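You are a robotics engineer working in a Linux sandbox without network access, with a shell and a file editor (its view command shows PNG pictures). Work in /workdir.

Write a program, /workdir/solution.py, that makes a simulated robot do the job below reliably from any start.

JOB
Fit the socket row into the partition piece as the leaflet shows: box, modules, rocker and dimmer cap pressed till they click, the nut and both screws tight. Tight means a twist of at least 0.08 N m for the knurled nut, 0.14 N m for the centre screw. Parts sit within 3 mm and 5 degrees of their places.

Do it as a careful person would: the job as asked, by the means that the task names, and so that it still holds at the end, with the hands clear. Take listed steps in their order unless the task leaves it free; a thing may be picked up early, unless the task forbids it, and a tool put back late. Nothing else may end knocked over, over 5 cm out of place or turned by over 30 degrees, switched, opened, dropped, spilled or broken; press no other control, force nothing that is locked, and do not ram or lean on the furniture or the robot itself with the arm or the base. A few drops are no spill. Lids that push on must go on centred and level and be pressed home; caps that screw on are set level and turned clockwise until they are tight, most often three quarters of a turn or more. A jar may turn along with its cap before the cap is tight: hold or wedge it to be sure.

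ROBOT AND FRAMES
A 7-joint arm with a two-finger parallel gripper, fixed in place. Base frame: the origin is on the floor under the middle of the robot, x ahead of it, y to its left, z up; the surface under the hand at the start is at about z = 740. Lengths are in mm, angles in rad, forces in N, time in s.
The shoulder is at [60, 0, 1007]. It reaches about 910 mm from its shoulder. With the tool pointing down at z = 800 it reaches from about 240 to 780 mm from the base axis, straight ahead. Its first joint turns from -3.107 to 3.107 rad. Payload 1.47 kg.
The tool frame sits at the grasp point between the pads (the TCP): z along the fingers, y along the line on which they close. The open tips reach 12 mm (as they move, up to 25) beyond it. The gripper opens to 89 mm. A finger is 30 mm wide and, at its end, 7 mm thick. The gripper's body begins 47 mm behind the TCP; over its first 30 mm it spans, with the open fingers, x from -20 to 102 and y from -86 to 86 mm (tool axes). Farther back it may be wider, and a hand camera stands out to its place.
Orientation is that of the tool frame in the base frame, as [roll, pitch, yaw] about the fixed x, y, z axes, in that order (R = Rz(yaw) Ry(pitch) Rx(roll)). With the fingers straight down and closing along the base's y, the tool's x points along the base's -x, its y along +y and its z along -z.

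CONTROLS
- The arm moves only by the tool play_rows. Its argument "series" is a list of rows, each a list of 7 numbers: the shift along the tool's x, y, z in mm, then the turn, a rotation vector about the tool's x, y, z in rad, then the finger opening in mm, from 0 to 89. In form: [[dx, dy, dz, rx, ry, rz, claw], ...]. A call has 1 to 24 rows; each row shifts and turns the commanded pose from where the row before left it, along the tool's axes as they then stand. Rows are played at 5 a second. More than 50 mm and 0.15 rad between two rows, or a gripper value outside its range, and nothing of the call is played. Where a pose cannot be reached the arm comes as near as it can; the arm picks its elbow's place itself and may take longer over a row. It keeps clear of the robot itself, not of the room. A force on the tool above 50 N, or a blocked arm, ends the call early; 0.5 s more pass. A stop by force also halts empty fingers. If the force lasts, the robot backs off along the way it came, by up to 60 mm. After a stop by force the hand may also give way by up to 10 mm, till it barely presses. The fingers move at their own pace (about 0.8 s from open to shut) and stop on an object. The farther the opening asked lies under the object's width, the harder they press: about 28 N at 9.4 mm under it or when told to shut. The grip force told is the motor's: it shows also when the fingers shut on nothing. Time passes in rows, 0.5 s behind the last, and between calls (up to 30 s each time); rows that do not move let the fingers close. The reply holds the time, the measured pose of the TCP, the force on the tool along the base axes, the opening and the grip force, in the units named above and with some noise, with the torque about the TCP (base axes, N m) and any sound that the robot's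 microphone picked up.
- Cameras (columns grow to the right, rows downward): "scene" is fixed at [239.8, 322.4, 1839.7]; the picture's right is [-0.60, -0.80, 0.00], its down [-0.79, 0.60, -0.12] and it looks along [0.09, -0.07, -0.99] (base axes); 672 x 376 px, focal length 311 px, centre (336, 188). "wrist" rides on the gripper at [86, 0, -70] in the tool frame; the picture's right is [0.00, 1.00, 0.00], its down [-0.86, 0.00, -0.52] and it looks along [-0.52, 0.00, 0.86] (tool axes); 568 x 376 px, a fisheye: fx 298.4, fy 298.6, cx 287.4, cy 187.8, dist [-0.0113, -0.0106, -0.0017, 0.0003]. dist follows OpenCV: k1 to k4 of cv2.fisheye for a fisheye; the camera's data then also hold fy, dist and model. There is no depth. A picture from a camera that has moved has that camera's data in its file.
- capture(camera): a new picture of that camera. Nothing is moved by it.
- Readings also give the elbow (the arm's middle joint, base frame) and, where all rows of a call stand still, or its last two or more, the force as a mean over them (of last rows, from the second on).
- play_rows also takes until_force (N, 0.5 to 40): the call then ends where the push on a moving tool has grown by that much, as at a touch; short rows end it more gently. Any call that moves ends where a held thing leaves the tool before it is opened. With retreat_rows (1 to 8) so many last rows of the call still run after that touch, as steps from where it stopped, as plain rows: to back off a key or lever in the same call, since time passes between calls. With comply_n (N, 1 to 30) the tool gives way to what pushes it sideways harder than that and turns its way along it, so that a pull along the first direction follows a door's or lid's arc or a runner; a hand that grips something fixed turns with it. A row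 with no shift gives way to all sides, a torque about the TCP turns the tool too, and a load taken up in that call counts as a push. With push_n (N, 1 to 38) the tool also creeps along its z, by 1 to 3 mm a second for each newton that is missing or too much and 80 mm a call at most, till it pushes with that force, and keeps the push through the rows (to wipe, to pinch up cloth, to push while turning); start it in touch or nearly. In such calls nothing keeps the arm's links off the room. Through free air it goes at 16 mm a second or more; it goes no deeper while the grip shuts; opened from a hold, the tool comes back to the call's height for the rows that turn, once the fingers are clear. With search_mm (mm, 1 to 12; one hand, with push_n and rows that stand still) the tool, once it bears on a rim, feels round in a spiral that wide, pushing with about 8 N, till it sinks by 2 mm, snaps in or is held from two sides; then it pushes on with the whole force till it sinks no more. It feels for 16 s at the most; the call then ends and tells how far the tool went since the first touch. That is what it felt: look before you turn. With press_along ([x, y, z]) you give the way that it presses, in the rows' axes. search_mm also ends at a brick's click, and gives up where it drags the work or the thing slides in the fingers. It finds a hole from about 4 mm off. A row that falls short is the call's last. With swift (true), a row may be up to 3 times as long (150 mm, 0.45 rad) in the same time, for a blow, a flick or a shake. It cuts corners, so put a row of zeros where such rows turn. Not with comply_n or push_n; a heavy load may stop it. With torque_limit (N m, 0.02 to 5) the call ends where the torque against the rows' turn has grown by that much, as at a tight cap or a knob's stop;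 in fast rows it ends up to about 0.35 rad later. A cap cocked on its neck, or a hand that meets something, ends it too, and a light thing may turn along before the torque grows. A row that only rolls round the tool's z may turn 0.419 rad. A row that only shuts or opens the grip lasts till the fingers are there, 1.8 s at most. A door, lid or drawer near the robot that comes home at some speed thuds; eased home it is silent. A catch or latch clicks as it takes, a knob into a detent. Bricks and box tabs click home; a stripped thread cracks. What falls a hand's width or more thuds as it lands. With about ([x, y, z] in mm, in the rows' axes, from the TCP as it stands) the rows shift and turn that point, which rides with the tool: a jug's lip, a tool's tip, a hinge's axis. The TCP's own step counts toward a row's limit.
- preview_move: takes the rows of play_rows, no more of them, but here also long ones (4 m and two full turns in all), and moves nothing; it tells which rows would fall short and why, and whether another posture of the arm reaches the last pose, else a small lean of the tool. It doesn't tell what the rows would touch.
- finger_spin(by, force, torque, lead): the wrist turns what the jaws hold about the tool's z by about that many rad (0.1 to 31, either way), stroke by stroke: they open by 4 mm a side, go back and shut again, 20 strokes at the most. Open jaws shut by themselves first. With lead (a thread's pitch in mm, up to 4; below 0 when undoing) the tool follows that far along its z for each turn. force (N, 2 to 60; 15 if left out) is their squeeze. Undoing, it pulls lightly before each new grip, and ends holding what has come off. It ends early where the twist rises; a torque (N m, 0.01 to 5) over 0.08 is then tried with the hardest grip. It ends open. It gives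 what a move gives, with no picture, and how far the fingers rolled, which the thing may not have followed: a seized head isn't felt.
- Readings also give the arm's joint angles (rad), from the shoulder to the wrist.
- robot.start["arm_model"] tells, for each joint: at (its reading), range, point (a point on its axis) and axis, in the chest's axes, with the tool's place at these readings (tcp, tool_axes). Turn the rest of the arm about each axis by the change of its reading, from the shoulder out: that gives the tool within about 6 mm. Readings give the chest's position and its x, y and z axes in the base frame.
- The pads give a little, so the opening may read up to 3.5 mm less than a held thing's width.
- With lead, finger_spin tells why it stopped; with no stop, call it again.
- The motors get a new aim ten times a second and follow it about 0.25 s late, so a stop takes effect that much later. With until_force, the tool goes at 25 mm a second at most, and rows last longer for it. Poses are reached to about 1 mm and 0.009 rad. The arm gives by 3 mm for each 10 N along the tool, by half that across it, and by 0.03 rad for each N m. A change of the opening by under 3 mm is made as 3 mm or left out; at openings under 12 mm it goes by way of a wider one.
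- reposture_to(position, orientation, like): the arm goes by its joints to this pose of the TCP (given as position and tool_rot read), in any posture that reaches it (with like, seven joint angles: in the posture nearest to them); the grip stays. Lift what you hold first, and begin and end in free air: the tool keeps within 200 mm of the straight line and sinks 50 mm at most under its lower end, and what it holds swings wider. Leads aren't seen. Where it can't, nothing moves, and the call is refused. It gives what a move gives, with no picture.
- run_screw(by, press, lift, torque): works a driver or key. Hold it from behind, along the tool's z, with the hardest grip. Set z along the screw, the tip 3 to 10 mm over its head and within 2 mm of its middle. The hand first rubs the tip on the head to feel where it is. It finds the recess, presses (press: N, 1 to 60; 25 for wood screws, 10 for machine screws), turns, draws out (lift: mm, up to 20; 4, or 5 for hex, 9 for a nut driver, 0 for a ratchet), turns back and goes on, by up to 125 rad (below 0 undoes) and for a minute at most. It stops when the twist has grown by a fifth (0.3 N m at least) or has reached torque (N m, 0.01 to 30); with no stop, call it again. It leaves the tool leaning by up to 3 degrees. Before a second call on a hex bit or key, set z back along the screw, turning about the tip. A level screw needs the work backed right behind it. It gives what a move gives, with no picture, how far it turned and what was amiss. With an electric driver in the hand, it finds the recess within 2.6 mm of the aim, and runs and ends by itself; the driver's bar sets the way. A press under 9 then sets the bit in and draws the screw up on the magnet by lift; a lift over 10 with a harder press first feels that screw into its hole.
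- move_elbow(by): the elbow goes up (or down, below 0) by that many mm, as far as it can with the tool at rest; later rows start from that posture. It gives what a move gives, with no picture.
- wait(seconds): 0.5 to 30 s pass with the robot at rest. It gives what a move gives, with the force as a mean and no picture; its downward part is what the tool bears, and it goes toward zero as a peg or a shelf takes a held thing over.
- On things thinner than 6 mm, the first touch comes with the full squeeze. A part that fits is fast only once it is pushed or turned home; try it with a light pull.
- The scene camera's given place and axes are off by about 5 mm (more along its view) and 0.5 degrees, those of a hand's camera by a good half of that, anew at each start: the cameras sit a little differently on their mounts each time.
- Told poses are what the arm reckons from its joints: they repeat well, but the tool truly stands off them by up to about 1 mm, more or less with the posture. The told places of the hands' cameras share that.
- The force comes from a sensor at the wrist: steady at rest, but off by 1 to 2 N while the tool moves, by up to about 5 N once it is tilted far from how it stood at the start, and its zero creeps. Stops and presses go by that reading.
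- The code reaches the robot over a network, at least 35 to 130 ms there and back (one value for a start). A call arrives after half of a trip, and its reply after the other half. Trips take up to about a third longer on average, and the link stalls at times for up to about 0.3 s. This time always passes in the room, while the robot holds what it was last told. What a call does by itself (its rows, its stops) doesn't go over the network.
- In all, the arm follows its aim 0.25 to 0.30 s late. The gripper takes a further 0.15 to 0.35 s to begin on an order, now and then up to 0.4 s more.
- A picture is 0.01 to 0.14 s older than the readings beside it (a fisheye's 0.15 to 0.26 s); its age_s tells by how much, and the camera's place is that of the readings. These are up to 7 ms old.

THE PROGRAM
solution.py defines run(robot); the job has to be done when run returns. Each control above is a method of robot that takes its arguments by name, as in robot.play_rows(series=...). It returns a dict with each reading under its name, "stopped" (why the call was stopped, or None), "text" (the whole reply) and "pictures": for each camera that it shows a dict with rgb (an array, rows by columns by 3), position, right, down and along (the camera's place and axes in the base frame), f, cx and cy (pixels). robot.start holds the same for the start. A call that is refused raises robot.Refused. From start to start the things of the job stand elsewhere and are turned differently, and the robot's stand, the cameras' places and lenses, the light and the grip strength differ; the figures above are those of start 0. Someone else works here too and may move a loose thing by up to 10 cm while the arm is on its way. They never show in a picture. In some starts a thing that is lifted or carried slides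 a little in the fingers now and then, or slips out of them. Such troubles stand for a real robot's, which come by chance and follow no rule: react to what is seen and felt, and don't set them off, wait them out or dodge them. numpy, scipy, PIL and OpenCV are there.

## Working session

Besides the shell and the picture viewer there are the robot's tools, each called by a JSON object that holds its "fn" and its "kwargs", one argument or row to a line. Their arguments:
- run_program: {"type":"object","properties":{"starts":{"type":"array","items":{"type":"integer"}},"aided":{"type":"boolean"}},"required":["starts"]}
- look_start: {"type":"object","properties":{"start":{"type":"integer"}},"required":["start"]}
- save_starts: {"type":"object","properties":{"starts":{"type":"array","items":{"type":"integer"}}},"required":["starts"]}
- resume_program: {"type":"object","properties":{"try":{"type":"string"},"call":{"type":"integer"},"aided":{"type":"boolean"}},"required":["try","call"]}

Start 0 reads:
time_s: 0.0
position: [217.2, 316.0, 1001.7]
tool_rot: [-3.141, 0.0, -3.141]
contact_force: [0.0, 0.0, 0.0]
moment: [0.0, 0.0, 0.0]
width: 88.8
grasp_force: 0.0
joint angles: [1.131, -0.419, -0.019, 2.347, -0.009, 1.213, -2.025]
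elbow: [31.2, -65.1, 1296.0]
chest position: [0.0, 0.0, 1006.9]
chest axes: [[1.0, -0.0002, 0.0], [0.0002, 1.0, 0.0], [0.0, 0.0, 1.0]]
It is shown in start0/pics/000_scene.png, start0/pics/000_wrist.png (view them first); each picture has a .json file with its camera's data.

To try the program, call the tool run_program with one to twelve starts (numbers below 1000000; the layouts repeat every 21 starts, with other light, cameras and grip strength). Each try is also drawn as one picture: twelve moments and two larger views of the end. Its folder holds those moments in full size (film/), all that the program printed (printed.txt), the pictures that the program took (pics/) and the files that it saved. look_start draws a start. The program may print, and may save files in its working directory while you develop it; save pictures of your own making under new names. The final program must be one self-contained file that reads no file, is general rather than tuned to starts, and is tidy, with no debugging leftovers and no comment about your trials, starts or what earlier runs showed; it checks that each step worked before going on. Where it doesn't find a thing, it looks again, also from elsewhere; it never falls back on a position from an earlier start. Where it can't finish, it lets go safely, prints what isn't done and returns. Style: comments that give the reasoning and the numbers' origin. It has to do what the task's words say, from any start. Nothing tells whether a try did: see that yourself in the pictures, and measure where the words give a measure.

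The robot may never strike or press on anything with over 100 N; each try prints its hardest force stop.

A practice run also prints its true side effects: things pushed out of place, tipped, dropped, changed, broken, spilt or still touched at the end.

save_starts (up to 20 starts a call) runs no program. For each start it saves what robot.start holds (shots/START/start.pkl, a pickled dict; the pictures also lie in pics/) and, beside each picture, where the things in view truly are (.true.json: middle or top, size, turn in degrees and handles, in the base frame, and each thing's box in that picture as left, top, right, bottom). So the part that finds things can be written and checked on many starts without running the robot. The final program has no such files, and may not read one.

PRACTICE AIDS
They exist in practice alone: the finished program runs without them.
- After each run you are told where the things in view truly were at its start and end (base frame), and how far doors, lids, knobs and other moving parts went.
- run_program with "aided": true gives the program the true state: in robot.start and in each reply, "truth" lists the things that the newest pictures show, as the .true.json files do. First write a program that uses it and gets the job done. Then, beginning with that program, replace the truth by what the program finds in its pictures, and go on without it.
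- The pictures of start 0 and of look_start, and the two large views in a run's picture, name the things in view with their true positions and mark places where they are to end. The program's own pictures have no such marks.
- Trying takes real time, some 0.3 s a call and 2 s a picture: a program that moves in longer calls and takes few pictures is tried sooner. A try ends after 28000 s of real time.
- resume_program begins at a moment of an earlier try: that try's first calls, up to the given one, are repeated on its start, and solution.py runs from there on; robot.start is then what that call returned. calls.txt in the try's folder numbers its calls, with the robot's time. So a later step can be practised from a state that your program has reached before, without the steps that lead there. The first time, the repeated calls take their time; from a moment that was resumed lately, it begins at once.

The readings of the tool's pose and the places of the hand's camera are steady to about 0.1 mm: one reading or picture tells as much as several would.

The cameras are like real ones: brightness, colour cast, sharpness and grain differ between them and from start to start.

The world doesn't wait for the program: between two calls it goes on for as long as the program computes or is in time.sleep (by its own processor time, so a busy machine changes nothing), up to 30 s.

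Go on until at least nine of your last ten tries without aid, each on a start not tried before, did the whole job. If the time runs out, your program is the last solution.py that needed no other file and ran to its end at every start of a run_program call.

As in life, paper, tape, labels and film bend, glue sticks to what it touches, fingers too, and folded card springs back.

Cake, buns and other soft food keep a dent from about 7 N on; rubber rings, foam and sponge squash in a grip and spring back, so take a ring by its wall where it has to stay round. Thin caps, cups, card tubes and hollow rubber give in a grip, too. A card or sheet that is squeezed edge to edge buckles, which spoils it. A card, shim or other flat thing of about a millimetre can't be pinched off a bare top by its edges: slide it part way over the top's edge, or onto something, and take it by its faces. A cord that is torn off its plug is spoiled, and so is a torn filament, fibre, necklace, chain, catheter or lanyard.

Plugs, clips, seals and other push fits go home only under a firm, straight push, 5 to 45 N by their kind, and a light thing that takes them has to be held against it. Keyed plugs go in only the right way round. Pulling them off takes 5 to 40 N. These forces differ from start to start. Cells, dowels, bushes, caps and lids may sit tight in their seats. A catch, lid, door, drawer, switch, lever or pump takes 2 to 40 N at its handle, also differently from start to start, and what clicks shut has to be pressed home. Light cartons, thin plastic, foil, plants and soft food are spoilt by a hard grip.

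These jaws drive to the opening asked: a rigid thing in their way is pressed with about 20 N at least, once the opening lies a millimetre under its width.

```bash
cd /workdir; ls -laR . | head -50; cat start0/pics/*.json; nproc; free -g; python3 -c "import cv2, scipy, numpy; print(cv2.__version__, scipy.__version__, numpy.__version__)"; pip list 2>/dev/null
```

```text
.:
total 16
drwxr-xr-x  4 agent agent 4096 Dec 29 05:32 .
drwxr-xr-x 22 root  root  4096 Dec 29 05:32 ..
drwxr-xr-x  2 agent agent 4096 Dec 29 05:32 pics
drwxr-xr-x  3 agent agent 4096 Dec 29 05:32 start0

./pics:
total 8
drwxr-xr-x 2 agent agent 4096 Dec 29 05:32 .
drwxr-xr-x 4 agent agent 4096 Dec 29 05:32 ..

./start0:
total 12
drwxr-xr-x 3 agent agent 4096 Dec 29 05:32 .
drwxr-xr-x 4 agent agent 4096 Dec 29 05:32 ..
drwxr-xr-x 2 agent agent 4096 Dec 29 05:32 pics

./start0/pics:
total 760
drwxr-xr-x 2 agent agent   4096 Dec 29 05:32 .
drwxr-xr-x 3 agent agent   4096 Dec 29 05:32 ..
-rw-r--r-- 1 agent agent    196 Jan  1  1970 000_scene.json
-rw-r--r-- 1 agent agent 435503 Jan  1  1970 000_scene.png
-rw-r--r-- 1 agent agent    270 Jan  1  1970 000_wrist.json
-rw-r--r-- 1 agent agent 319822 Jan  1  1970 000_wrist.png
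{"position": [239.8, 322.4, 1839.7], "right": [-0.6018, -0.7987, 0.0], "down": [-0.793, 0.5975, -0.1189], "along": [0.0949, -0.0715, -0.9929], "f": 310.6, "cx": 336.0, "cy": 188.0, "age_s": 0.089}{"position": [131.0, 317.1, 1070.3], "right": [0.0012, 1.0, 0.001], "down": [0.8559, -0.0016, 0.5172], "along": [0.5173, 0.0003, -0.8559], "f": 298.4, "cx": 287.4, "cy": 187.8, "fy": 298.6, "dist": [-0.0113, -0.0106, -0.0017, 0.0003], "model": "fisheye", "age_s": 0.211}2
               total        used        free      shared  buff/cache   available
Mem:               3           0           3           0           0           3
Swap:              0           0           0
4.12.0 1.16.1 2.3.5
```

View /workdir/start0/pics/000_scene.png

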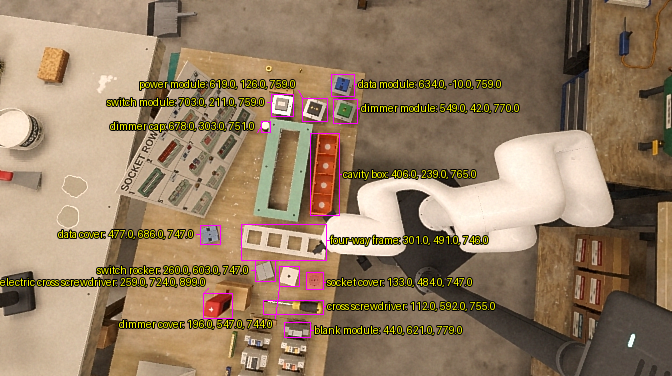

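View /workdir/start0/pics/000_wrist.png

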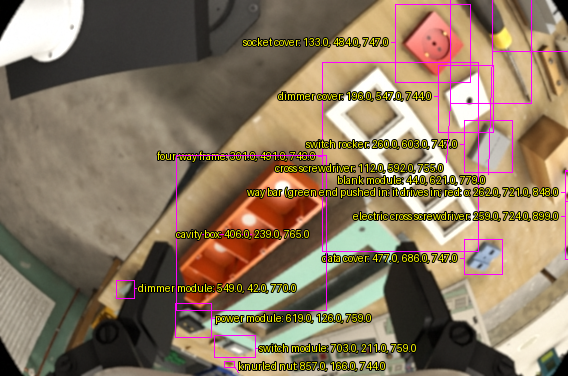

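{"fn": "save_starts", "kwargs": {
  "starts": [0,1,2,3,4,5,6,7,8,9,10,11,12,13,14,15,16,17,18,19]
}}

```text
shots/0: start.pkl, pics/000_scene.true.json, pics/000_wrist.true.json
shots/1: start.pkl, pics/000_scene.true.json, pics/000_wrist.true.json
shots/2: start.pkl, pics/000_scene.true.json, pics/000_wrist.true.json
shots/3: start.pkl, pics/000_scene.true.json, pics/000_wrist.true.json
shots/4: start.pkl, pics/000_scene.true.json, pics/000_wrist.true.json
shots/5: start.pkl, pics/000_scene.true.json, pics/000_wrist.true.json
shots/6: start.pkl, pics/000_scene.true.json, pics/000_wrist.true.json
shots/7: start.pkl, pics/000_scene.true.json, pics/000_wrist.true.json
shots/8: start.pkl, pics/000_scene.true.json, pics/000_wrist.true.json
shots/9: start.pkl, pics/000_scene.true.json, pics/000_wrist.true.json
shots/10: start.pkl, pics/000_scene.true.json, pics/000_wrist.true.json
shots/11: start.pkl, pics/000_scene.true.json, pics/000_wrist.true.json
shots/12: start.pkl, pics/000_scene.true.json, pics/000_wrist.true.json
shots/13: start.pkl, pics/000_scene.true.json, pics/000_wrist.true.json
shots/14: start.pkl, pics/000_scene.true.json, pics/000_wrist.true.json
shots/15: start.pkl, pics/000_scene.true.json, pics/000_wrist.true.json
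shots/16: start.pkl, pics/000_scene.true.json, pics/000_wrist.true.json
shots/17: start.pkl, pics/000_scene.true.json, pics/000_wrist.true.json
shots/18: start.pkl, pics/000_scene.true.json, pics/000_wrist.true.json
shots/19: start.pkl, pics/000_scene.true.json, pics/000_wrist.true.json
```

{"fn": "look_start", "kwargs": {
  "start": 1
}}

```text
time_s: 0.0
position: [416.8, 333.7, 1031.3]
tool_rot: [-3.142, 0.0, 3.141]
contact_force: [0.0, 0.0, 0.0]
moment: [0.0, 0.0, 0.0]
width: 88.9
grasp_force: 0.0
joint angles: [0.723, 0.033, 0.031, 1.817, -0.002, 1.292, -2.389]
elbow: [106.1, 42.0, 1298.0]
chest position: [0.0, 0.0, 1007.0]
chest axes: [[1.0, 0.0, 0.0], [0.0, 1.0, 0.0], [0.0, 0.0, 1.0]]
pictures: runs/002_start1/pics/000_scene.png, runs/002_start1/pics/000_wrist.png
```

```bash
cd /workdir; python3 -c "
import json,pickle
for n in ['scene','wrist']:
    d=json.load(open('shots/0/pics/000_%s.true.json'%n))
    print(n)
    for t in (d if isinstance(d,list) else d.get('things',d)): print(t)
s=pickle.load(open('shots/0/start.pkl','rb'))
for k,v in s.items():
    if k!='pictures': print(k,v)
for k,v in s['pictures'].items(): print(k,{a:(b if a!='rgb' else b.shape) for a,b in v.items()})
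"; ls shots/0/pics
```

```text
scene
{'name': 'four-way frame', 'centre': [301.0, 491.0, 746.0], 'size': [294.0, 81.0, 12.0], 'yaw': 45.0, 'tilt': 0, 'foot_top_z': [740.0, 752.0], 'box': [241, 224, 326, 260]}
{'name': 'socket cover', 'centre': [133.0, 484.0, 747.0], 'size': [55.0, 55.0, 15.0], 'yaw': -127.0, 'tilt': 0, 'foot_top_z': [740.0, 755.0], 'box': [306, 272, 323, 289]}
{'name': 'data cover', 'centre': [477.0, 686.0, 747.0], 'size': [55.0, 55.0, 14.0], 'yaw': 157.0, 'tilt': 0, 'foot_top_z': [740.0, 754.0], 'box': [200, 225, 220, 244]}
{'name': 'dimmer cover', 'centre': [196.0, 547.0, 744.0], 'size': [55.0, 55.0, 9.0], 'yaw': 127.0, 'tilt': 0, 'foot_top_z': [740.0, 749.0], 'box': [279, 266, 299, 286]}
{'name': 'cavity box', 'centre': [406.0, 239.0, 765.0], 'size': [286.0, 73.0, 50.0], 'yaw': -42.0, 'tilt': 0, 'foot_top_z': [740.0, 790.0], 'box': [310, 133, 339, 215]}
{'name': 'power module', 'centre': [619.0, 126.0, 759.0], 'size': [70.0, 70.0, 38.0], 'yaw': 34.0, 'tilt': 0, 'foot_top_z': [740.0, 778.0], 'box': [302, 98, 327, 121]}
{'name': 'data module', 'centre': [634.0, -10.0, 759.0], 'size': [70.0, 70.0, 38.0], 'yaw': -53.0, 'tilt': 0, 'foot_top_z': [740.0, 778.0], 'box': [331, 74, 354, 96]}
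{'name': 'switch module', 'centre': [703.0, 211.0, 759.0], 'size': [70.0, 70.0, 38.0], 'yaw': -46.0, 'tilt': 0, 'foot_top_z': [740.0, 778.0], 'box': [271, 94, 293, 116]}
{'name': 'dimmer module', 'centre': [549.0, 42.0, 770.0], 'size': [70.0, 70.0, 60.0], 'yaw': 34.0, 'tilt': 0, 'foot_top_z': [740.0, 800.0], 'box': [333, 99, 357, 123]}
{'name': 'switch rocker', 'centre': [260.0, 603.0, 747.0], 'size': [55.0, 55.0, 14.0], 'yaw': -18.0, 'tilt': 0, 'foot_top_z': [740.0, 754.0], 'box': [255, 260, 275, 281]}
{'name': 'knurled nut', 'centre': [857.0, 166.0, 744.0], 'size': [21.0, 21.0, 9.0], 'yaw': 60.0, 'tilt': 0, 'foot_top_z': [740.0, 749.0]}
{'name': 'dimmer cap', 'centre': [678.0, 303.0, 751.0], 'size': [36.0, 36.0, 22.0], 'yaw': 79.0, 'tilt': 0, 'foot_top_z': [740.0, 762.0], 'box': [261, 121, 270, 132]}
{'name': 'cross screwdriver', 'centre': [112.0, 592.0, 755.0], 'size': [204.0, 34.0, 31.0], 'yaw': 47.0, 'tilt': 0, 'foot_top_z': [740.0, 771.0], 'handles': [[74.0, 550.0, 755.0]], 'box': [263, 300, 323, 314]}
{'name': 'blank module', 'centre': [44.0, 621.0, 779.0], 'size': [18.0, 80.0, 66.0], 'yaw': -45.0, 'tilt': 0, 'foot_top_z': [746.0, 812.0], 'box': [284, 322, 310, 337]}
{'name': 'electric cross screwdriver', 'centre': [259.0, 724.0, 899.0], 'size': [42.0, 42.0, 134.0], 'yaw': 45.0, 'tilt': 0, 'foot_top_z': [832.0, 966.0], 'box': [203, 293, 232, 318]}
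{'name': 'way bar (green end pushed in: it drives in; red: o', 'centre': [262.0, 721.0, 848.0], 'moves': 'slides', 'axis': [0.71, -0.71, -0.01], 'now': 5.0, 'shut_open': [-5.0, 5.0]}
wrist
{'name': 'four-way frame', 'centre': [301.0, 491.0, 746.0], 'size': [294.0, 81.0, 12.0], 'yaw': 45.0, 'tilt': 0, 'foot_top_z': [740.0, 752.0], 'box': [322, 62, 478, 251]}
{'name': 'socket cover', 'centre': [133.0, 484.0, 747.0], 'size': [55.0, 55.0, 15.0], 'yaw': -127.0, 'tilt': 0, 'foot_top_z': [740.0, 755.0], 'box': [395, 4, 470, 82]}
{'name': 'data cover', 'centre': [477.0, 686.0, 747.0], 'size': [55.0, 55.0, 14.0], 'yaw': 157.0, 'tilt': 0, 'foot_top_z': [740.0, 754.0], 'box': [464, 239, 502, 274]}
{'name': 'dimmer cover', 'centre': [196.0, 547.0, 744.0], 'size': [55.0, 55.0, 9.0], 'yaw': 127.0, 'tilt': 0, 'foot_top_z': [740.0, 749.0], 'box': [438, 65, 493, 132]}
{'name': 'cavity box', 'centre': [406.0, 239.0, 765.0], 'size': [286.0, 73.0, 50.0], 'yaw': -42.0, 'tilt': 0, 'foot_top_z': [740.0, 790.0], 'box': [176, 155, 326, 310]}
{'name': 'power module', 'centre': [619.0, 126.0, 759.0], 'size': [70.0, 70.0, 38.0], 'yaw': 34.0, 'tilt': 0, 'foot_top_z': [740.0, 778.0], 'box': [175, 303, 211, 337]}
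{'name': 'data module', 'centre': [634.0, -10.0, 759.0], 'size': [70.0, 70.0, 38.0], 'yaw': -53.0, 'tilt': 0, 'foot_top_z': [740.0, 778.0]}
{'name': 'switch module', 'centre': [703.0, 211.0, 759.0], 'size': [70.0, 70.0, 38.0], 'yaw': -46.0, 'tilt': 0, 'foot_top_z': [740.0, 778.0], 'box': [214, 335, 255, 357]}
{'name': 'dimmer module', 'centre': [549.0, 42.0, 770.0], 'size': [70.0, 70.0, 60.0], 'yaw': 34.0, 'tilt': 0, 'foot_top_z': [740.0, 800.0], 'box': [116, 280, 134, 298]}
{'name': 'switch rocker', 'centre': [260.0, 603.0, 747.0], 'size': [55.0, 55.0, 14.0], 'yaw': -18.0, 'tilt': 0, 'foot_top_z': [740.0, 754.0], 'box': [464, 120, 512, 172]}
{'name': 'knurled nut', 'centre': [857.0, 166.0, 744.0], 'size': [21.0, 21.0, 9.0], 'yaw': 60.0, 'tilt': 0, 'foot_top_z': [740.0, 749.0], 'box': [224, 361, 234, 367]}
{'name': 'dimmer cap', 'centre': [678.0, 303.0, 751.0], 'size': [36.0, 36.0, 22.0], 'yaw': 79.0, 'tilt': 0, 'foot_top_z': [740.0, 762.0]}
{'name': 'cross screwdriver', 'centre': [112.0, 592.0, 755.0], 'size': [204.0, 34.0, 31.0], 'yaw': 47.0, 'tilt': 0, 'foot_top_z': [740.0, 771.0], 'handles': [[74.0, 550.0, 755.0]], 'box': [450, -33, 531, 103]}
{'name': 'blank module', 'centre': [44.0, 621.0, 779.0], 'size': [18.0, 80.0, 66.0], 'yaw': -45.0, 'tilt': 0, 'foot_top_z': [746.0, 812.0], 'box': [492, -44, 573, 51]}
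{'name': 'electric cross screwdriver', 'centre': [259.0, 724.0, 899.0], 'size': [42.0, 42.0, 134.0], 'yaw': 45.0, 'tilt': 0, 'foot_top_z': [832.0, 966.0], 'box': [565, 170, 614, 259]}
{'name': 'way bar (green end pushed in: it drives in; red: o', 'centre': [262.0, 721.0, 848.0], 'moves': 'slides', 'axis': [0.71, -0.71, -0.01], 'now': 5.0, 'shut_open': [-5.0, 5.0], 'box': [565, 171, 587, 201]}
stopped None
text time_s: 0.0
position: [217.2, 316.0, 1001.7]
tool_rot: [-3.141, 0.0, -3.141]
contact_force: [0.0, 0.0, 0.0]
moment: [0.0, 0.0, 0.0]
width: 88.8
grasp_force: 0.0
joint angles: [1.131, -0.419, -0.019, 2.347, -0.009, 1.213, -2.025]
elbow: [31.2, -65.1, 1296.0]
chest position: [0.0, 0.0, 1006.9]
chest axes: [[1.0, -0.0002, 0.0], [0.0002, 1.0, 0.0], [0.0, 0.0, 1.0]]
time_s 0.0
position [217.2, 316.0, 1001.7]
tool_rot [-3.141, 0.0, -3.141]
contact_force [0.0, 0.0, 0.0]
moment [0.0, 0.0, 0.0]
width 88.8
grasp_force 0.0
joint angles [1.131, -0.419, -0.019, 2.347, -0.009, 1.213, -2.025]
elbow [31.2, -65.1, 1296.0]
chest position [0.0, 0.0, 1006.9]
chest axes [[1.0, -0.0002, 0.0], [0.0002, 1.0, 0.0], [0.0, 0.0, 1.0]]
arm_model {'at': [1.13028, -0.41818, -0.01833, 2.34712, -0.00838, 1.21231, -2.02476], 'range': [[-3.05433, 3.05433], [-2.02458, 2.05949], [-3.05433, 3.05433], [-0.05236, 3.15905], [-3.05433, 3.05433], [-1.65806, 3.10669], [-3.05433, 3.05433]], 'point': [[60.0, 0.0, 0.0], [60.0, 0.0, 0.0], [9.2, -107.6, 267.7], [30.6, -64.7, 289.1], [183.9, 247.7, 241.6], [183.9, 247.7, 241.6], [217.3, 316.0, 144.6]], 'axis': [[0.0, 0.0, 1.0], [-0.9045, 0.4265, 0.0], [-0.1732, -0.3674, 0.9138], [-0.8972, 0.4416, 0.0075], [0.4112, 0.8414, -0.3506], [-0.8985, 0.4389, -0.0004], [0.0005, 0.0001, -1.0]], 'slides': [False, False, False, False, False, False, False], 'tcp': [217.4, 316.0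, -5.2], 'tool_axes': [[-1.0, 0.0005, -0.0005], [0.0005, 1.0, 0.0001], [0.0005, 0.0001, -1.0]]}
scene {'position': array([ 239.8,  322.4, 1839.7]), 'right': array([-0.6018, -0.7987,  0.    ]), 'down': array([-0.793 ,  0.5975, -0.1189]), 'along': array([ 0.0949, -0.0715, -0.9929]), 'f': 310.6, 'cx': 336.0, 'cy': 188.0, 'age_s': 0.089, 'rgb': (376, 672, 3)}
wrist {'position': array([ 131. ,  317.1, 1070.3]), 'right': array([0.0012, 1.    , 0.001 ]), 'down': array([ 0.8559, -0.0016,  0.5172]), 'along': array([ 5.173e-01,  3.000e-04, -8.559e-01]), 'f': 298.4, 'cx': 287.4, 'cy': 187.8, 'fy': 298.6, 'dist': array([-0.0113, -0.0106, -0.0017,  0.0003]), 'model': 'fisheye', 'age_s': 0.211, 'rgb': (376, 568, 3)}
000_scene.json
000_scene.png
000_scene.true.json
000_wrist.json
000_wrist.png
000_wrist.true.json
```

View /workdir/runs/002_start1/pics/000_scene.png

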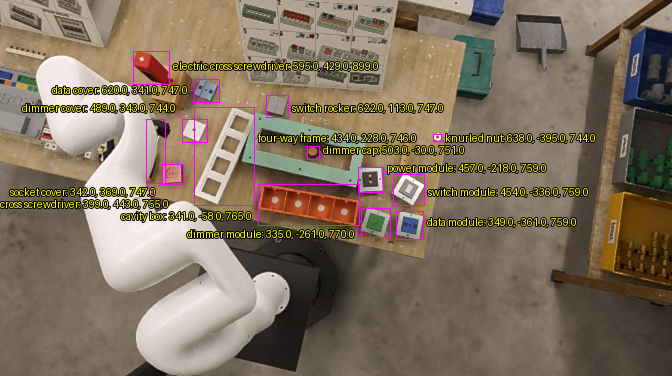

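```bash
cd /workdir; mkdir -p v; cat > mont.py <<'E'
import sys,cv2,numpy as np
def mont(files,cols,out,scale=1.0,labels=None):
    ims=[cv2.imread(f) if isinstance(f,str) else f for f in files]
    ims=[cv2.resize(i,None,fx=scale,fy=scale,interpolation=cv2.INTER_CUBIC if scale>1 else cv2.INTER_AREA) for i in ims]
    h=max(i.shape[0] for i in ims);w=max(i.shape[1] for i in ims)
    rows=(len(ims)+cols-1)//cols
    M=np.zeros((rows*h,cols*w,3),np.uint8)
    for k,i in enumerate(ims):
        M[k//cols*h:k//cols*h+i.shape[0],k%cols*w:k%cols*w+i.shape[1]]=i
        if labels: cv2.putText(M,str(labels[k]),(k%cols*w+4,k//cols*h+16),0,0.55,(0,255,255),2)
    cv2.imwrite(out,M)
if __name__=='__main__':
    mont(sys.argv[4:],int(sys.argv[2]),sys.argv[1],float(sys.argv[3]),[f.split('/')[-1][:3] for f in sys.argv[4:]])
E
python3 -c "
from mont import *
mont(['shots/%d/pics/000_scene.png'%i for i in range(0,9)],3,'v/a.png',1,list(range(9)))
mont(['shots/%d/pics/000_scene.png'%i for i in range(9,18)],3,'v/b.png',1,list(range(9,18)))
"
```

```text
(no output)
```

View /workdir/v/a.png

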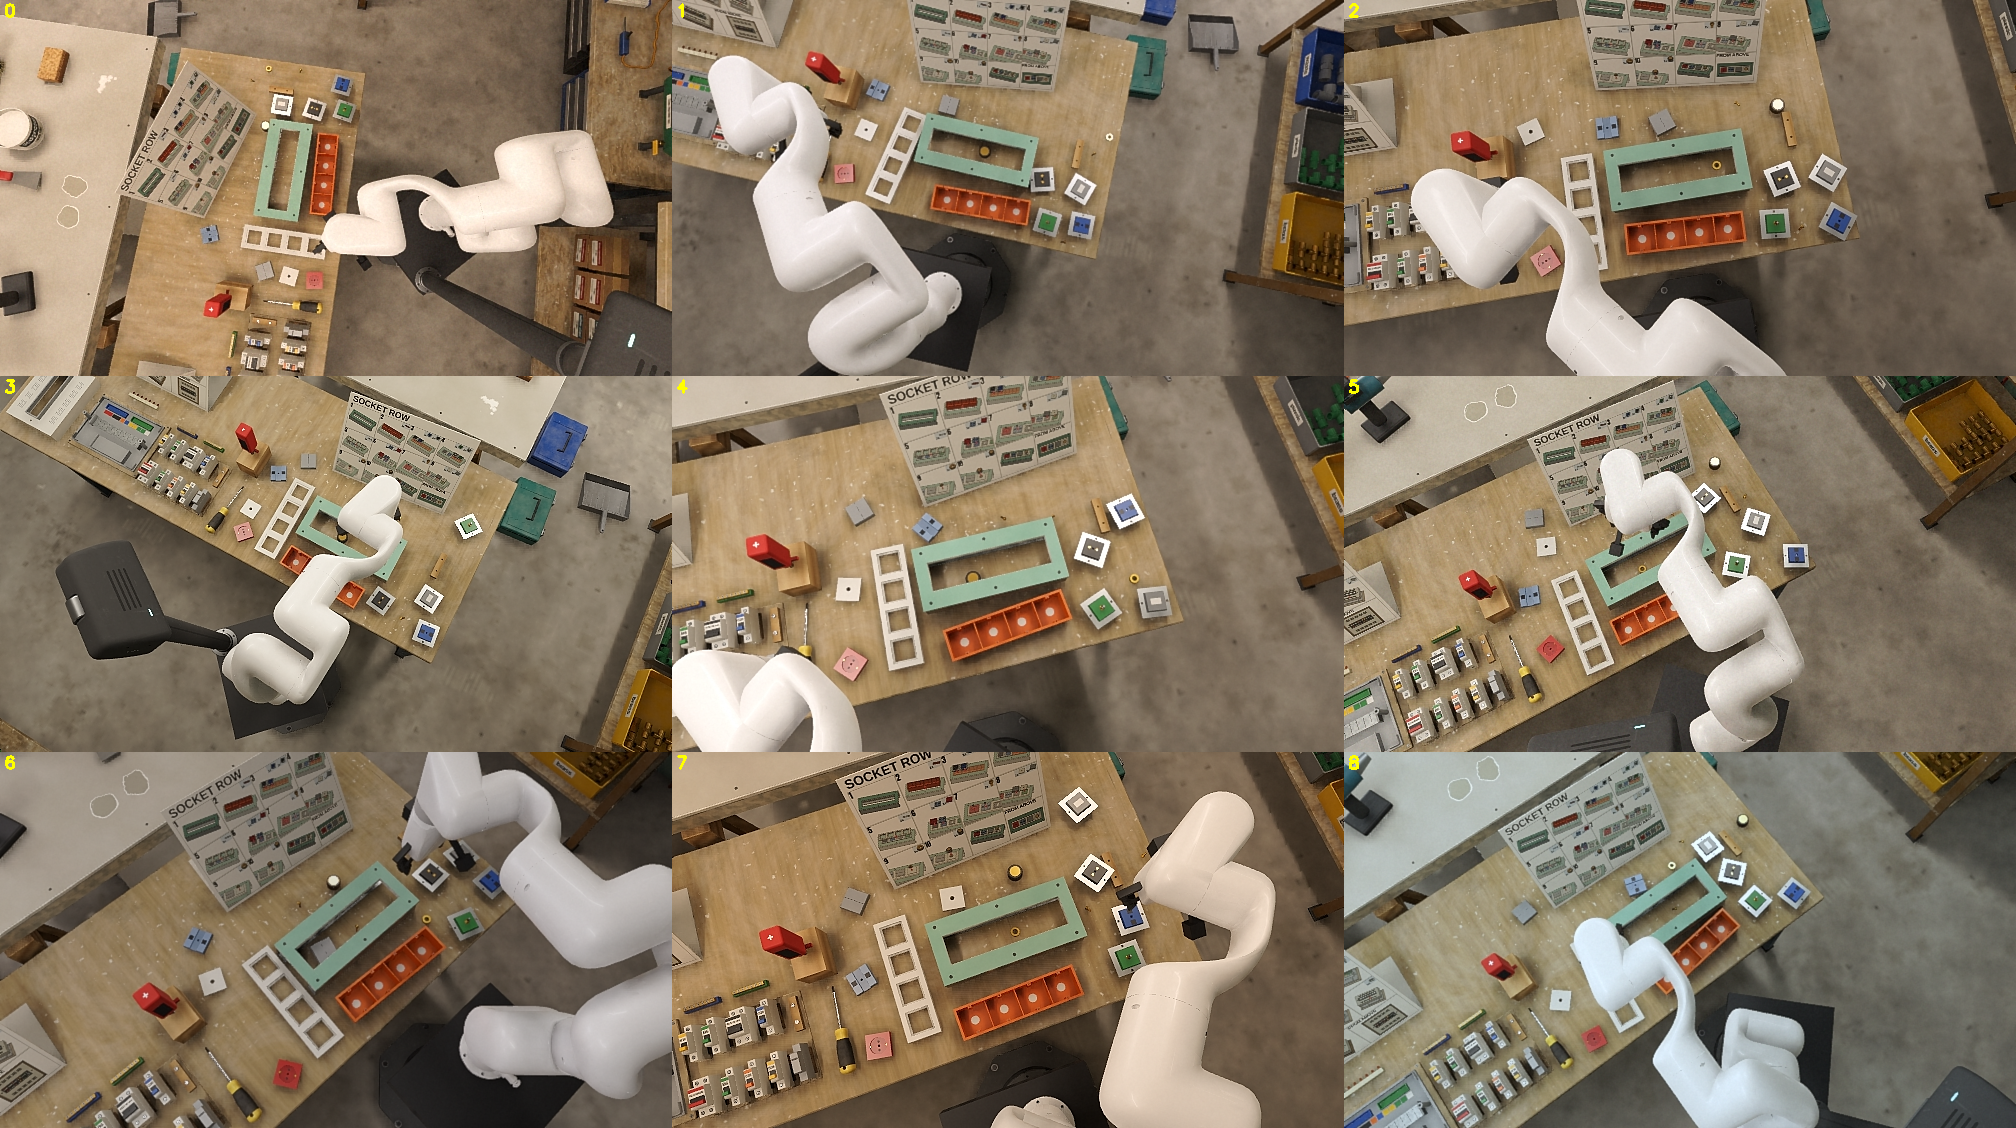

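View /workdir/v/b.png

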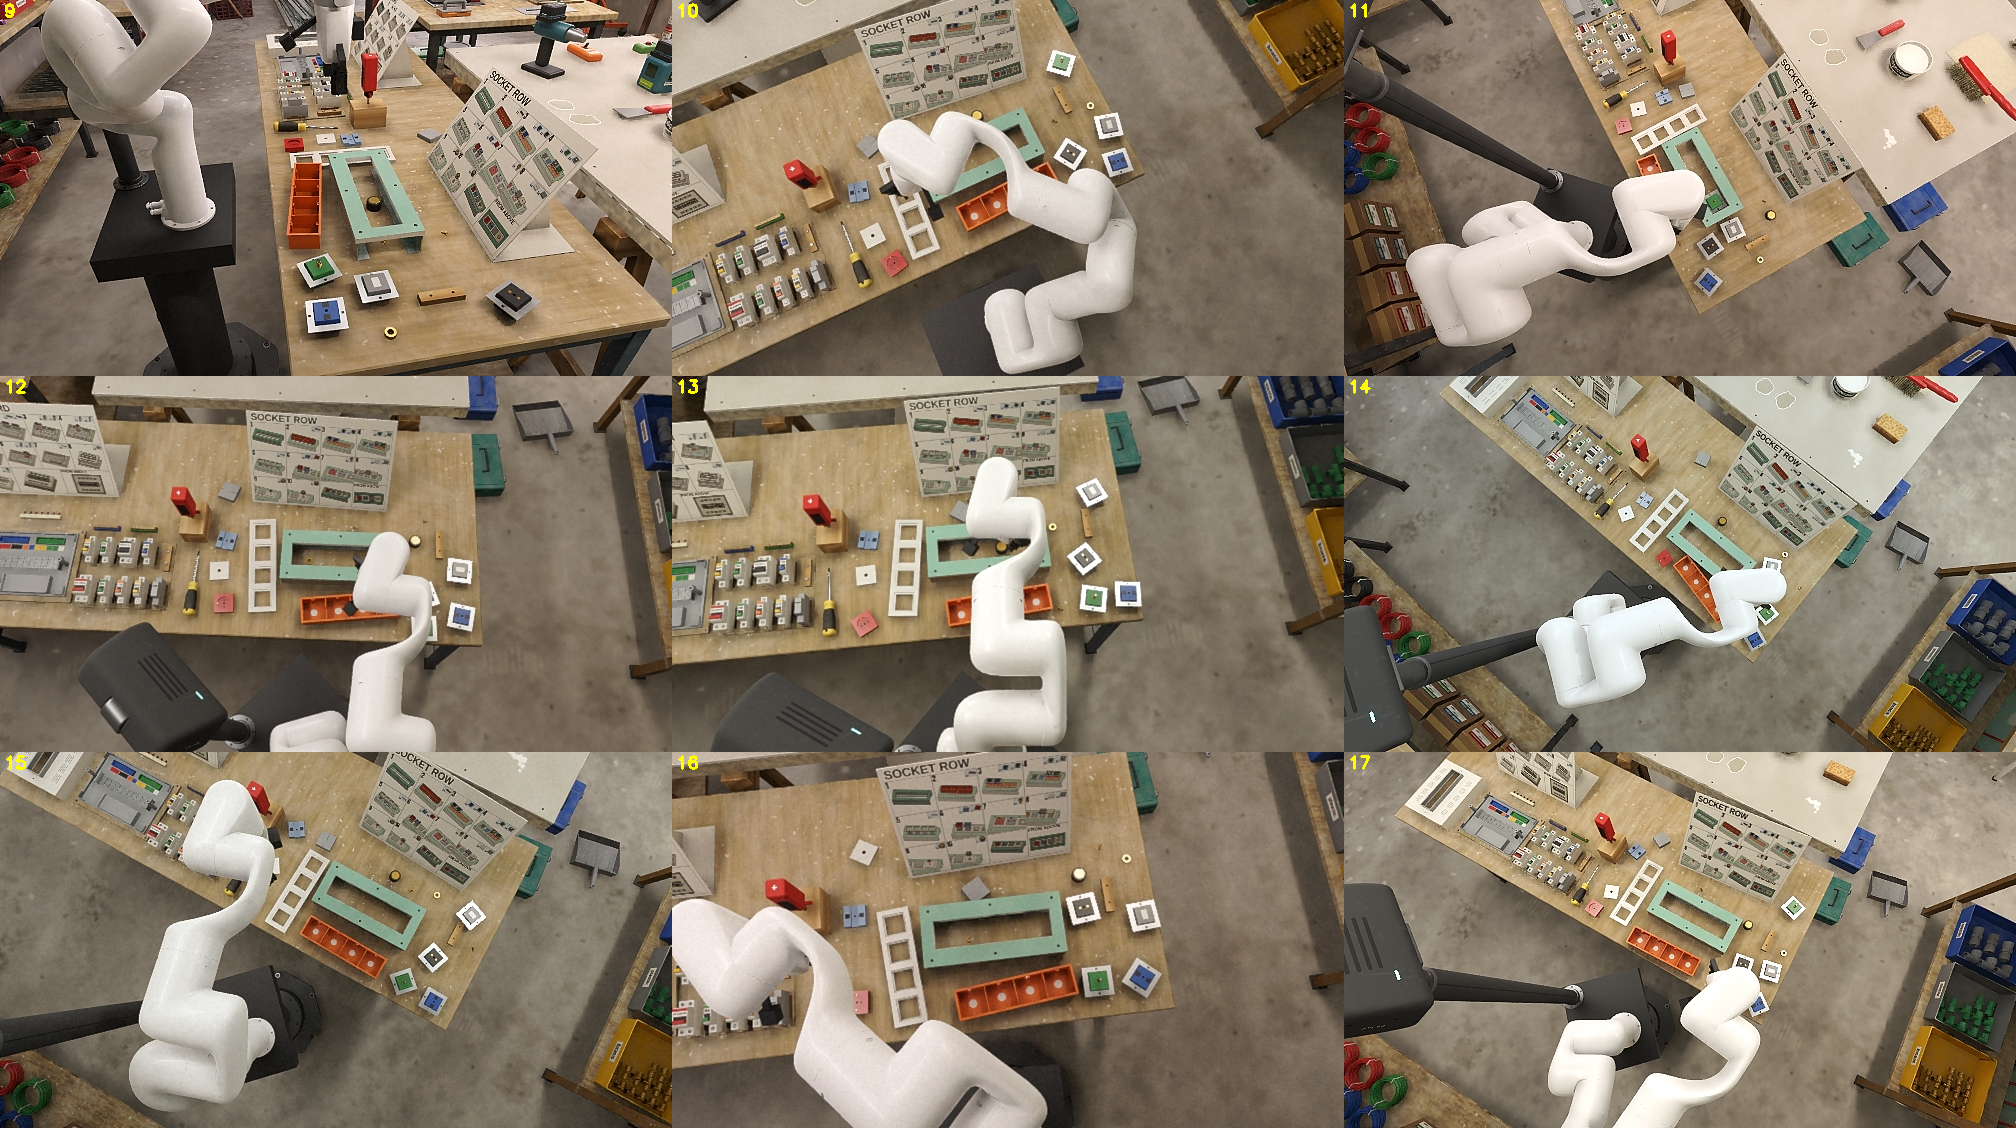

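```bash
cd /workdir; python3 -c "
import json,pickle,collections
names=collections.Counter()
for s in range(20):
    D={}
    for n in ['scene','wrist']:
        d=json.load(open('shots/%d/pics/000_%s.true.json'%(s,n)))
        for t in d: D[t['name']]=t
    for n in D: names[n]+=1
    st=pickle.load(open('shots/%d/start.pkl'%s,'rb'))
    print(s,st['position'],st['tool_rot'],st['pictures']['scene']['position'],st['pictures']['scene']['f'],st['pictures']['wrist']['f'], D.get('cavity box',{}).get('centre'),D.get('cavity box',{}).get('yaw'))
print(names)
"
```

```text
Traceback (most recent call last):
  File "<string>", line 8, in <module>
    for t in d: D[t['name']]=t
                  ~^^^^^^^^
TypeError: string indices must be integers, not 'str'
```

```bash
cd /workdir; cat > truth.py <<'E'
import json
def truth(s):
    D={}
    for n in ['scene','wrist']:
        d=json.load(open('shots/%d/pics/000_%s.true.json'%(s,n)))
        if isinstance(d,dict):
            d=d.get('things',[]) 
        for t in d:
            if isinstance(t,dict): D[t['name']]=t
    return D
E
head -c 600 shots/1/pics/000_scene.true.json; echo; python3 -c "
import json,pickle,collections
from truth import *
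names=collections.Counter()
for s in range(20):
    D=truth(s)
    for n in D: names[n]+=1
    st=pickle.load(open('shots/%d/start.pkl'%s,'rb'))
    print(s,st['position'],st['tool_rot'],st['pictures']['scene']['position'],st['pictures']['scene']['f'],st['pictures']['wrist']['f'], D.get('cavity box',{}).get('centre'),D.get('cavity box',{}).get('yaw'))
print(names)
"
```

```text
{"time_s": 0.0, "things": [{"name": "four-way frame", "centre": [434.0, 228.0, 746.0], "size": [294.0, 81.0, 12.0], "yaw": -9.0, "tilt": 0, "foot_top_z": [740.0, 752.0], "box": [194, 107, 254, 205]}, {"name": "socket cover", "centre": [342.0, 369.0, 747.0], "size": [55.0, 55.0, 15.0], "yaw": -72.0, "tilt": 0, "foot_top_z": [740.0, 755.0], "box": [162, 164, 183, 184]}, {"name": "data cover", "centre": [620.0, 341.0, 747.0], "size": [55.0, 55.0, 14.0], "yaw": -100.0, "tilt": 0, "foot_top_z": [740.0, 754.0], "box": [194, 79, 219, 102]}, {"name": "dimmer cover", "centre": [489.0, 343.0, 744.0], "s
0 [217.2, 316.0, 1001.7] [-3.141, 0.0, -3.141] [ 239.8  322.4 1839.7] 310.6 298.4 [406.0, 239.0, 765.0] -42.0
1 [416.8, 333.7, 1031.3] [-3.142, 0.0, 3.141] [ 276.9 -138.3 1867.8] 372.7 298.4 [341.0, -58.0, 765.0] -87.0
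2 [391.4, 285.8, 1080.0] [-3.142, 0.0, 3.141] [ 260.    10.8 1901.8] 466.9 298.4 [343.0, -4.0, 765.0] -93.0
3 [431.6, 314.4, 1034.7] [3.142, 0.0, -3.142] [ 223.   -17.9 2190.1] 439.5 298.4 [264.0, 283.0, 765.0] -48.0
4 [105.3, 470.1, 1007.4] [3.141, 0.0, -3.141] [ 279.5  169.8 1808.4] 451.8 298.4 [400.0, 235.0, 765.0] 141.0
5 [399.4, 355.2, 1077.6] [-3.141, 0.0, -3.14] [  -9.7  110.9 2170.5] 516.5 298.4 [292.0, 267.0, 765.0] -46.0
6 [449.4, -110.7, 1008.8] [-3.141, 0.002, 3.142] [ 202.3  343.2 1812.7] 446.5 298.4 [337.0, 44.0, 765.0] -93.0
7 [415.2, -312.4, 1048.5] [-3.14, 0.002, 3.142] [ 256.2   11.1 1822.1] 463.2 298.4 [333.0, -34.0, 765.0] -89.0
8 [433.5, -84.8, 1097.8] [-3.141, 0.002, -3.14] [ 261.6  106.1 2195.8] 516.5 298.4 [274.0, -226.0, 765.0] -129.0
9 [414.2, -30.0, 1067.1] [3.141, 0.0, 3.142] [ 257.3 -898.4 1419. ] 449.8 298.4 [342.0, -37.0, 765.0] -99.0
10 [389.8, 48.2, 1081.9] [3.142, 0.0, 3.142] [  43.3   11.9 2157.3] 516.5 298.4 [355.0, -136.0, 765.0] -87.0
11 [401.3, 166.2, 1074.8] [3.142, 0.0, 3.14] [ 423.5   71.8 1826.6] 295.1 298.4 [303.0, 243.0, 765.0] -50.0
12 [370.0, 150.4, 1043.3] [-3.138, 0.0, -3.14] [  59.2  -33.2 2193.9] 516.5 298.4 [350.0, 212.0, 765.0] -38.0
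13 [433.3, 311.9, 1043.8] [3.141, 0.0, 3.142] [ 7.2600e+01 -5.0000e-01  2.1396e+03] 516.5 298.4 [357.0, 249.0, 765.0] -41.0
14 [412.4, -209.6, 1038.6] [-3.141, 0.0, -3.14] [ 278.6  -82.9 1878.2] 277.0 298.4 [355.0, -132.0, 765.0] 78.0
15 [284.3, 432.8, 1084.1] [3.142, 0.0, 3.142] [ 379.4  124.1 1857.5] 332.7 298.4 [417.0, 203.0, 765.0] -47.0
16 [401.6, 341.8, 1081.2] [-3.142, 0.0, -3.141] [ 220.4  -23.2 1891.5] 473.0 298.4 [340.0, -48.0, 765.0] -84.0
17 [390.5, 31.0, 1075.7] [-3.14, 0.0, -3.142] [ 279.5   30.8 1861.4] 289.0 298.4 [277.0, 243.0, 765.0] -43.0
18 [242.2, -444.5, 1020.7] [-3.139, 0.0, -3.14] [ 427.5  254.5 1657.8] 383.9 298.4 [235.0, -262.0, 765.0] -132.0
19 [306.9, 419.0, 1106.1] [-3.142, 0.0, 3.141] [ 344.1   -9.5 1791.7] 420.5 298.4 [428.0, 209.0, 765.0] -51.0
Counter({'four-way frame': 20, 'socket cover': 20, 'data cover': 20, 'dimmer cover': 20, 'cavity box': 20, 'power module': 20, 'data module': 20, 'switch module': 20, 'dimmer module': 20, 'switch rocker': 20, 'knurled nut': 20, 'dimmer cap': 20, 'electric cross screwdriver': 9, 'centre screw': 9, 'cross screwdriver': 8, 'way bar (green end pushed in: it drives in; red: o': 8, 'socket row leaflet': 5, 'blank module': 3, 'electric cross screwdriver shaft': 2, 'power breaker': 1})
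```

```bash
cd /workdir; python3 -c "
import json,pickle,collections
from truth import *
for s in range(20):
    D=truth(s)
    for n in ['centre screw','socket row leaflet','electric cross screwdriver shaft','electric cross screwdriver','cross screwdriver','way bar (green end pushed in: it drives in; red: o']:
        if n in D: print(s,{k:v for k,v in D[n].items() if k!='box'})
"; python3 -c "
import cv2
i=cv2.imread('/workdir/shots/9/pics/000_scene.png')
cv2.imwrite('/workdir/v/a.png',cv2.resize(i[40:376,240:640],None,fx=4,fy=4,interpolation=cv2.INTER_CUBIC))"
```

```text
0 {'name': 'electric cross screwdriver', 'centre': [259.0, 724.0, 899.0], 'size': [42.0, 42.0, 134.0], 'yaw': 45.0, 'tilt': 0, 'foot_top_z': [832.0, 966.0]}
0 {'name': 'cross screwdriver', 'centre': [112.0, 592.0, 755.0], 'size': [204.0, 34.0, 31.0], 'yaw': 47.0, 'tilt': 0, 'foot_top_z': [740.0, 771.0], 'handles': [[74.0, 550.0, 755.0]]}
0 {'name': 'way bar (green end pushed in: it drives in; red: o', 'centre': [262.0, 721.0, 848.0], 'moves': 'slides', 'axis': [0.71, -0.71, -0.01], 'now': 5.0, 'shut_open': [-5.0, 5.0]}
1 {'name': 'centre screw', 'centre': [575.0, -358.0, 744.0], 'size': [9.0, 9.0, 15.0], 'yaw': 142.0, 'tilt': 76, 'foot_top_z': [737.0, 750.0]}
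1 {'name': 'electric cross screwdriver', 'centre': [595.0, 429.0, 899.0], 'size': [42.0, 42.0, 134.0], 'yaw': 0.0, 'tilt': 0, 'foot_top_z': [832.0, 966.0]}
1 {'name': 'cross screwdriver', 'centre': [399.0, 443.0, 755.0], 'size': [204.0, 34.0, 31.0], 'yaw': 0.0, 'tilt': 0, 'foot_top_z': [740.0, 771.0], 'handles': [[343.0, 443.0, 755.0]]}
1 {'name': 'way bar (green end pushed in: it drives in; red: o', 'centre': [595.0, 424.0, 848.0], 'moves': 'slides', 'axis': [0.0, -1.0, -0.01], 'now': 5.0, 'shut_open': [-5.0, 5.0]}
2 {'name': 'centre screw', 'centre': [310.0, -289.0, 744.0], 'size': [9.0, 9.0, 15.0], 'yaw': 125.0, 'tilt': 76, 'foot_top_z': [737.0, 750.0]}
2 {'name': 'electric cross screwdriver', 'centre': [595.0, 429.0, 899.0], 'size': [42.0, 42.0, 134.0], 'yaw': 0.0, 'tilt': 0, 'foot_top_z': [832.0, 966.0]}
2 {'name': 'cross screwdriver', 'centre': [414.0, 430.0, 755.0], 'size': [204.0, 34.0, 31.0], 'yaw': -3.0, 'tilt': 0, 'foot_top_z': [740.0, 771.0], 'handles': [[358.0, 433.0, 755.0]]}
2 {'name': 'way bar (green end pushed in: it drives in; red: o', 'centre': [595.0, 424.0, 848.0], 'moves': 'slides', 'axis': [0.0, -1.0, -0.01], 'now': 5.0, 'shut_open': [-5.0, 5.0]}
3 {'name': 'centre screw', 'centre': [480.0, 80.0, 744.0], 'size': [9.0, 9.0, 15.0], 'yaw': -7.0, 'tilt': 76, 'foot_top_z': [737.0, 750.0]}
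3 {'name': 'socket row leaflet', 'centre': [627.0, 589.0, 873.0], 'size': [420.0, 193.0, 265.0], 'yaw': -40.0, 'tilt': 0, 'foot_top_z': [740.0, 1005.0]}
4 {'name': 'electric cross screwdriver', 'centre': [259.0, 724.0, 899.0], 'size': [42.0, 42.0, 134.0], 'yaw': 45.0, 'tilt': 0, 'foot_top_z': [832.0, 966.0]}
4 {'name': 'cross screwdriver', 'centre': [121.0, 612.0, 755.0], 'size': [204.0, 34.0, 31.0], 'yaw': 37.0, 'tilt': 0, 'foot_top_z': [740.0, 771.0], 'handles': [[76.0, 578.0, 755.0]]}
5 {'name': 'socket row leaflet', 'centre': [675.0, 522.0, 873.0], 'size': [420.0, 193.0, 265.0], 'yaw': -47.0, 'tilt': 0, 'foot_top_z': [740.0, 1005.0]}
6 {'name': 'socket row leaflet', 'centre': [822.0, 21.0, 873.0], 'size': [420.0, 193.0, 265.0], 'yaw': -94.0, 'tilt': 0, 'foot_top_z': [740.0, 1005.0]}
8 {'name': 'centre screw', 'centre': [363.0, -568.0, 744.0], 'size': [9.0, 9.0, 15.0], 'yaw': 7.0, 'tilt': 76, 'foot_top_z': [737.0, 750.0]}
8 {'name': 'electric cross screwdriver', 'centre': [759.0, -82.0, 899.0], 'size': [42.0, 42.0, 134.0], 'yaw': -45.0, 'tilt': 0, 'foot_top_z': [832.0, 966.0]}
8 {'name': 'way bar (green end pushed in: it drives in; red: o', 'centre': [756.0, -85.0, 848.0], 'moves': 'slides', 'axis': [-0.71, -0.71, -0.01], 'now': 5.0, 'shut_open': [-5.0, 5.0]}
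10 {'name': 'centre screw', 'centre': [272.0, -234.0, 744.0], 'size': [9.0, 9.0, 15.0], 'yaw': 106.0, 'tilt': 76, 'foot_top_z': [737.0, 750.0]}
10 {'name': 'electric cross screwdriver', 'centre': [595.0, 329.0, 899.0], 'size': [42.0, 42.0, 134.0], 'yaw': 0.0, 'tilt': 0, 'foot_top_z': [832.0, 966.0]}
10 {'name': 'cross screwdriver', 'centre': [393.0, 312.0, 755.0], 'size': [204.0, 34.0, 31.0], 'yaw': 1.0, 'tilt': 0, 'foot_top_z': [740.0, 771.0], 'handles': [[336.0, 311.0, 755.0]]}
10 {'name': 'way bar (green end pushed in: it drives in; red: o', 'centre': [595.0, 324.0, 848.0], 'moves': 'slides', 'axis': [0.0, -1.0, -0.01], 'now': 5.0, 'shut_open': [-5.0, 5.0]}
11 {'name': 'centre screw', 'centre': [423.0, 92.0, 744.0], 'size': [9.0, 9.0, 15.0], 'yaw': -60.0, 'tilt': 76, 'foot_top_z': [737.0, 750.0]}
13 {'name': 'socket row leaflet', 'centre': [693.0, 576.0, 873.0], 'size': [420.0, 193.0, 265.0], 'yaw': -44.0, 'tilt': 0, 'foot_top_z': [740.0, 1005.0]}
14 {'name': 'centre screw', 'centre': [554.0, -404.0, 744.0], 'size': [9.0, 9.0, 15.0], 'yaw': 38.0, 'tilt': 76, 'foot_top_z': [737.0, 750.0]}
15 {'name': 'electric cross screwdriver shaft', 'centre': [294.0, 689.0, 795.0], 'moves': 'turns', 'axis': [0.0, 0.0, 1.0], 'pivot': [294.0, 689.0, 746.0], 'now': -0.0, 'shut_open': [0.0, 360.0]}
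15 {'name': 'electric cross screwdriver', 'centre': [294.0, 689.0, 899.0], 'size': [42.0, 42.0, 134.0], 'yaw': 45.0, 'tilt': 0, 'foot_top_z': [832.0, 966.0]}
15 {'name': 'cross screwdriver', 'centre': [166.0, 551.0, 755.0], 'size': [204.0, 34.0, 31.0], 'yaw': 44.0, 'tilt': 0, 'foot_top_z': [740.0, 771.0], 'handles': [[125.0, 512.0, 755.0]]}
15 {'name': 'way bar (green end pushed in: it drives in; red: o', 'centre': [298.0, 685.0, 848.0], 'moves': 'slides', 'axis': [0.71, -0.71, -0.01], 'now': 5.0, 'shut_open': [-5.0, 5.0]}
16 {'name': 'electric cross screwdriver', 'centre': [595.0, 429.0, 899.0], 'size': [42.0, 42.0, 134.0], 'yaw': 0.0, 'tilt': 0, 'foot_top_z': [832.0, 966.0]}
16 {'name': 'cross screwdriver', 'centre': [395.0, 419.0, 755.0], 'size': [204.0, 34.0, 31.0], 'yaw': -11.0, 'tilt': 0, 'foot_top_z': [740.0, 771.0], 'handles': [[340.0, 430.0, 755.0]]}
16 {'name': 'way bar (green end pushed in: it drives in; red: o', 'centre': [595.0, 424.0, 848.0], 'moves': 'slides', 'axis': [0.0, -1.0, -0.01], 'now': 5.0, 'shut_open': [-5.0, 5.0]}
17 {'name': 'centre screw', 'centre': [441.0, 119.0, 744.0], 'size': [9.0, 9.0, 15.0], 'yaw': 8.0, 'tilt': 76, 'foot_top_z': [737.0, 750.0]}
18 {'name': 'centre screw', 'centre': [272.0, -590.0, 744.0], 'size': [9.0, 9.0, 15.0], 'yaw': -10.0, 'tilt': 76, 'foot_top_z': [737.0, 750.0]}
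18 {'name': 'socket row leaflet', 'centre': [623.0, -532.0, 873.0], 'size': [420.0, 193.0, 265.0], 'yaw': -129.0, 'tilt': 0, 'foot_top_z': [740.0, 1005.0]}
19 {'name': 'electric cross screwdriver shaft', 'centre': [258.0, 725.0, 795.0], 'moves': 'turns', 'axis': [0.0, 0.0, 1.0], 'pivot': [258.0, 725.0, 746.0], 'now': -0.0, 'shut_open': [0.0, 360.0]}
19 {'name': 'electric cross screwdriver', 'centre': [259.0, 724.0, 899.0], 'size': [42.0, 42.0, 134.0], 'yaw': 45.0, 'tilt': 0, 'foot_top_z': [832.0, 966.0]}
19 {'name': 'cross screwdriver', 'centre': [131.0, 593.0, 755.0], 'size': [204.0, 34.0, 31.0], 'yaw': 33.0, 'tilt': 0, 'foot_top_z': [740.0, 771.0], 'handles': [[84.0, 563.0, 755.0]]}
19 {'name': 'way bar (green end pushed in: it drives in; red: o', 'centre': [262.0, 721.0, 848.0], 'moves': 'slides', 'axis': [0.71, -0.71, -0.01], 'now': 5.0, 'shut_open': [-5.0, 5.0]}
```

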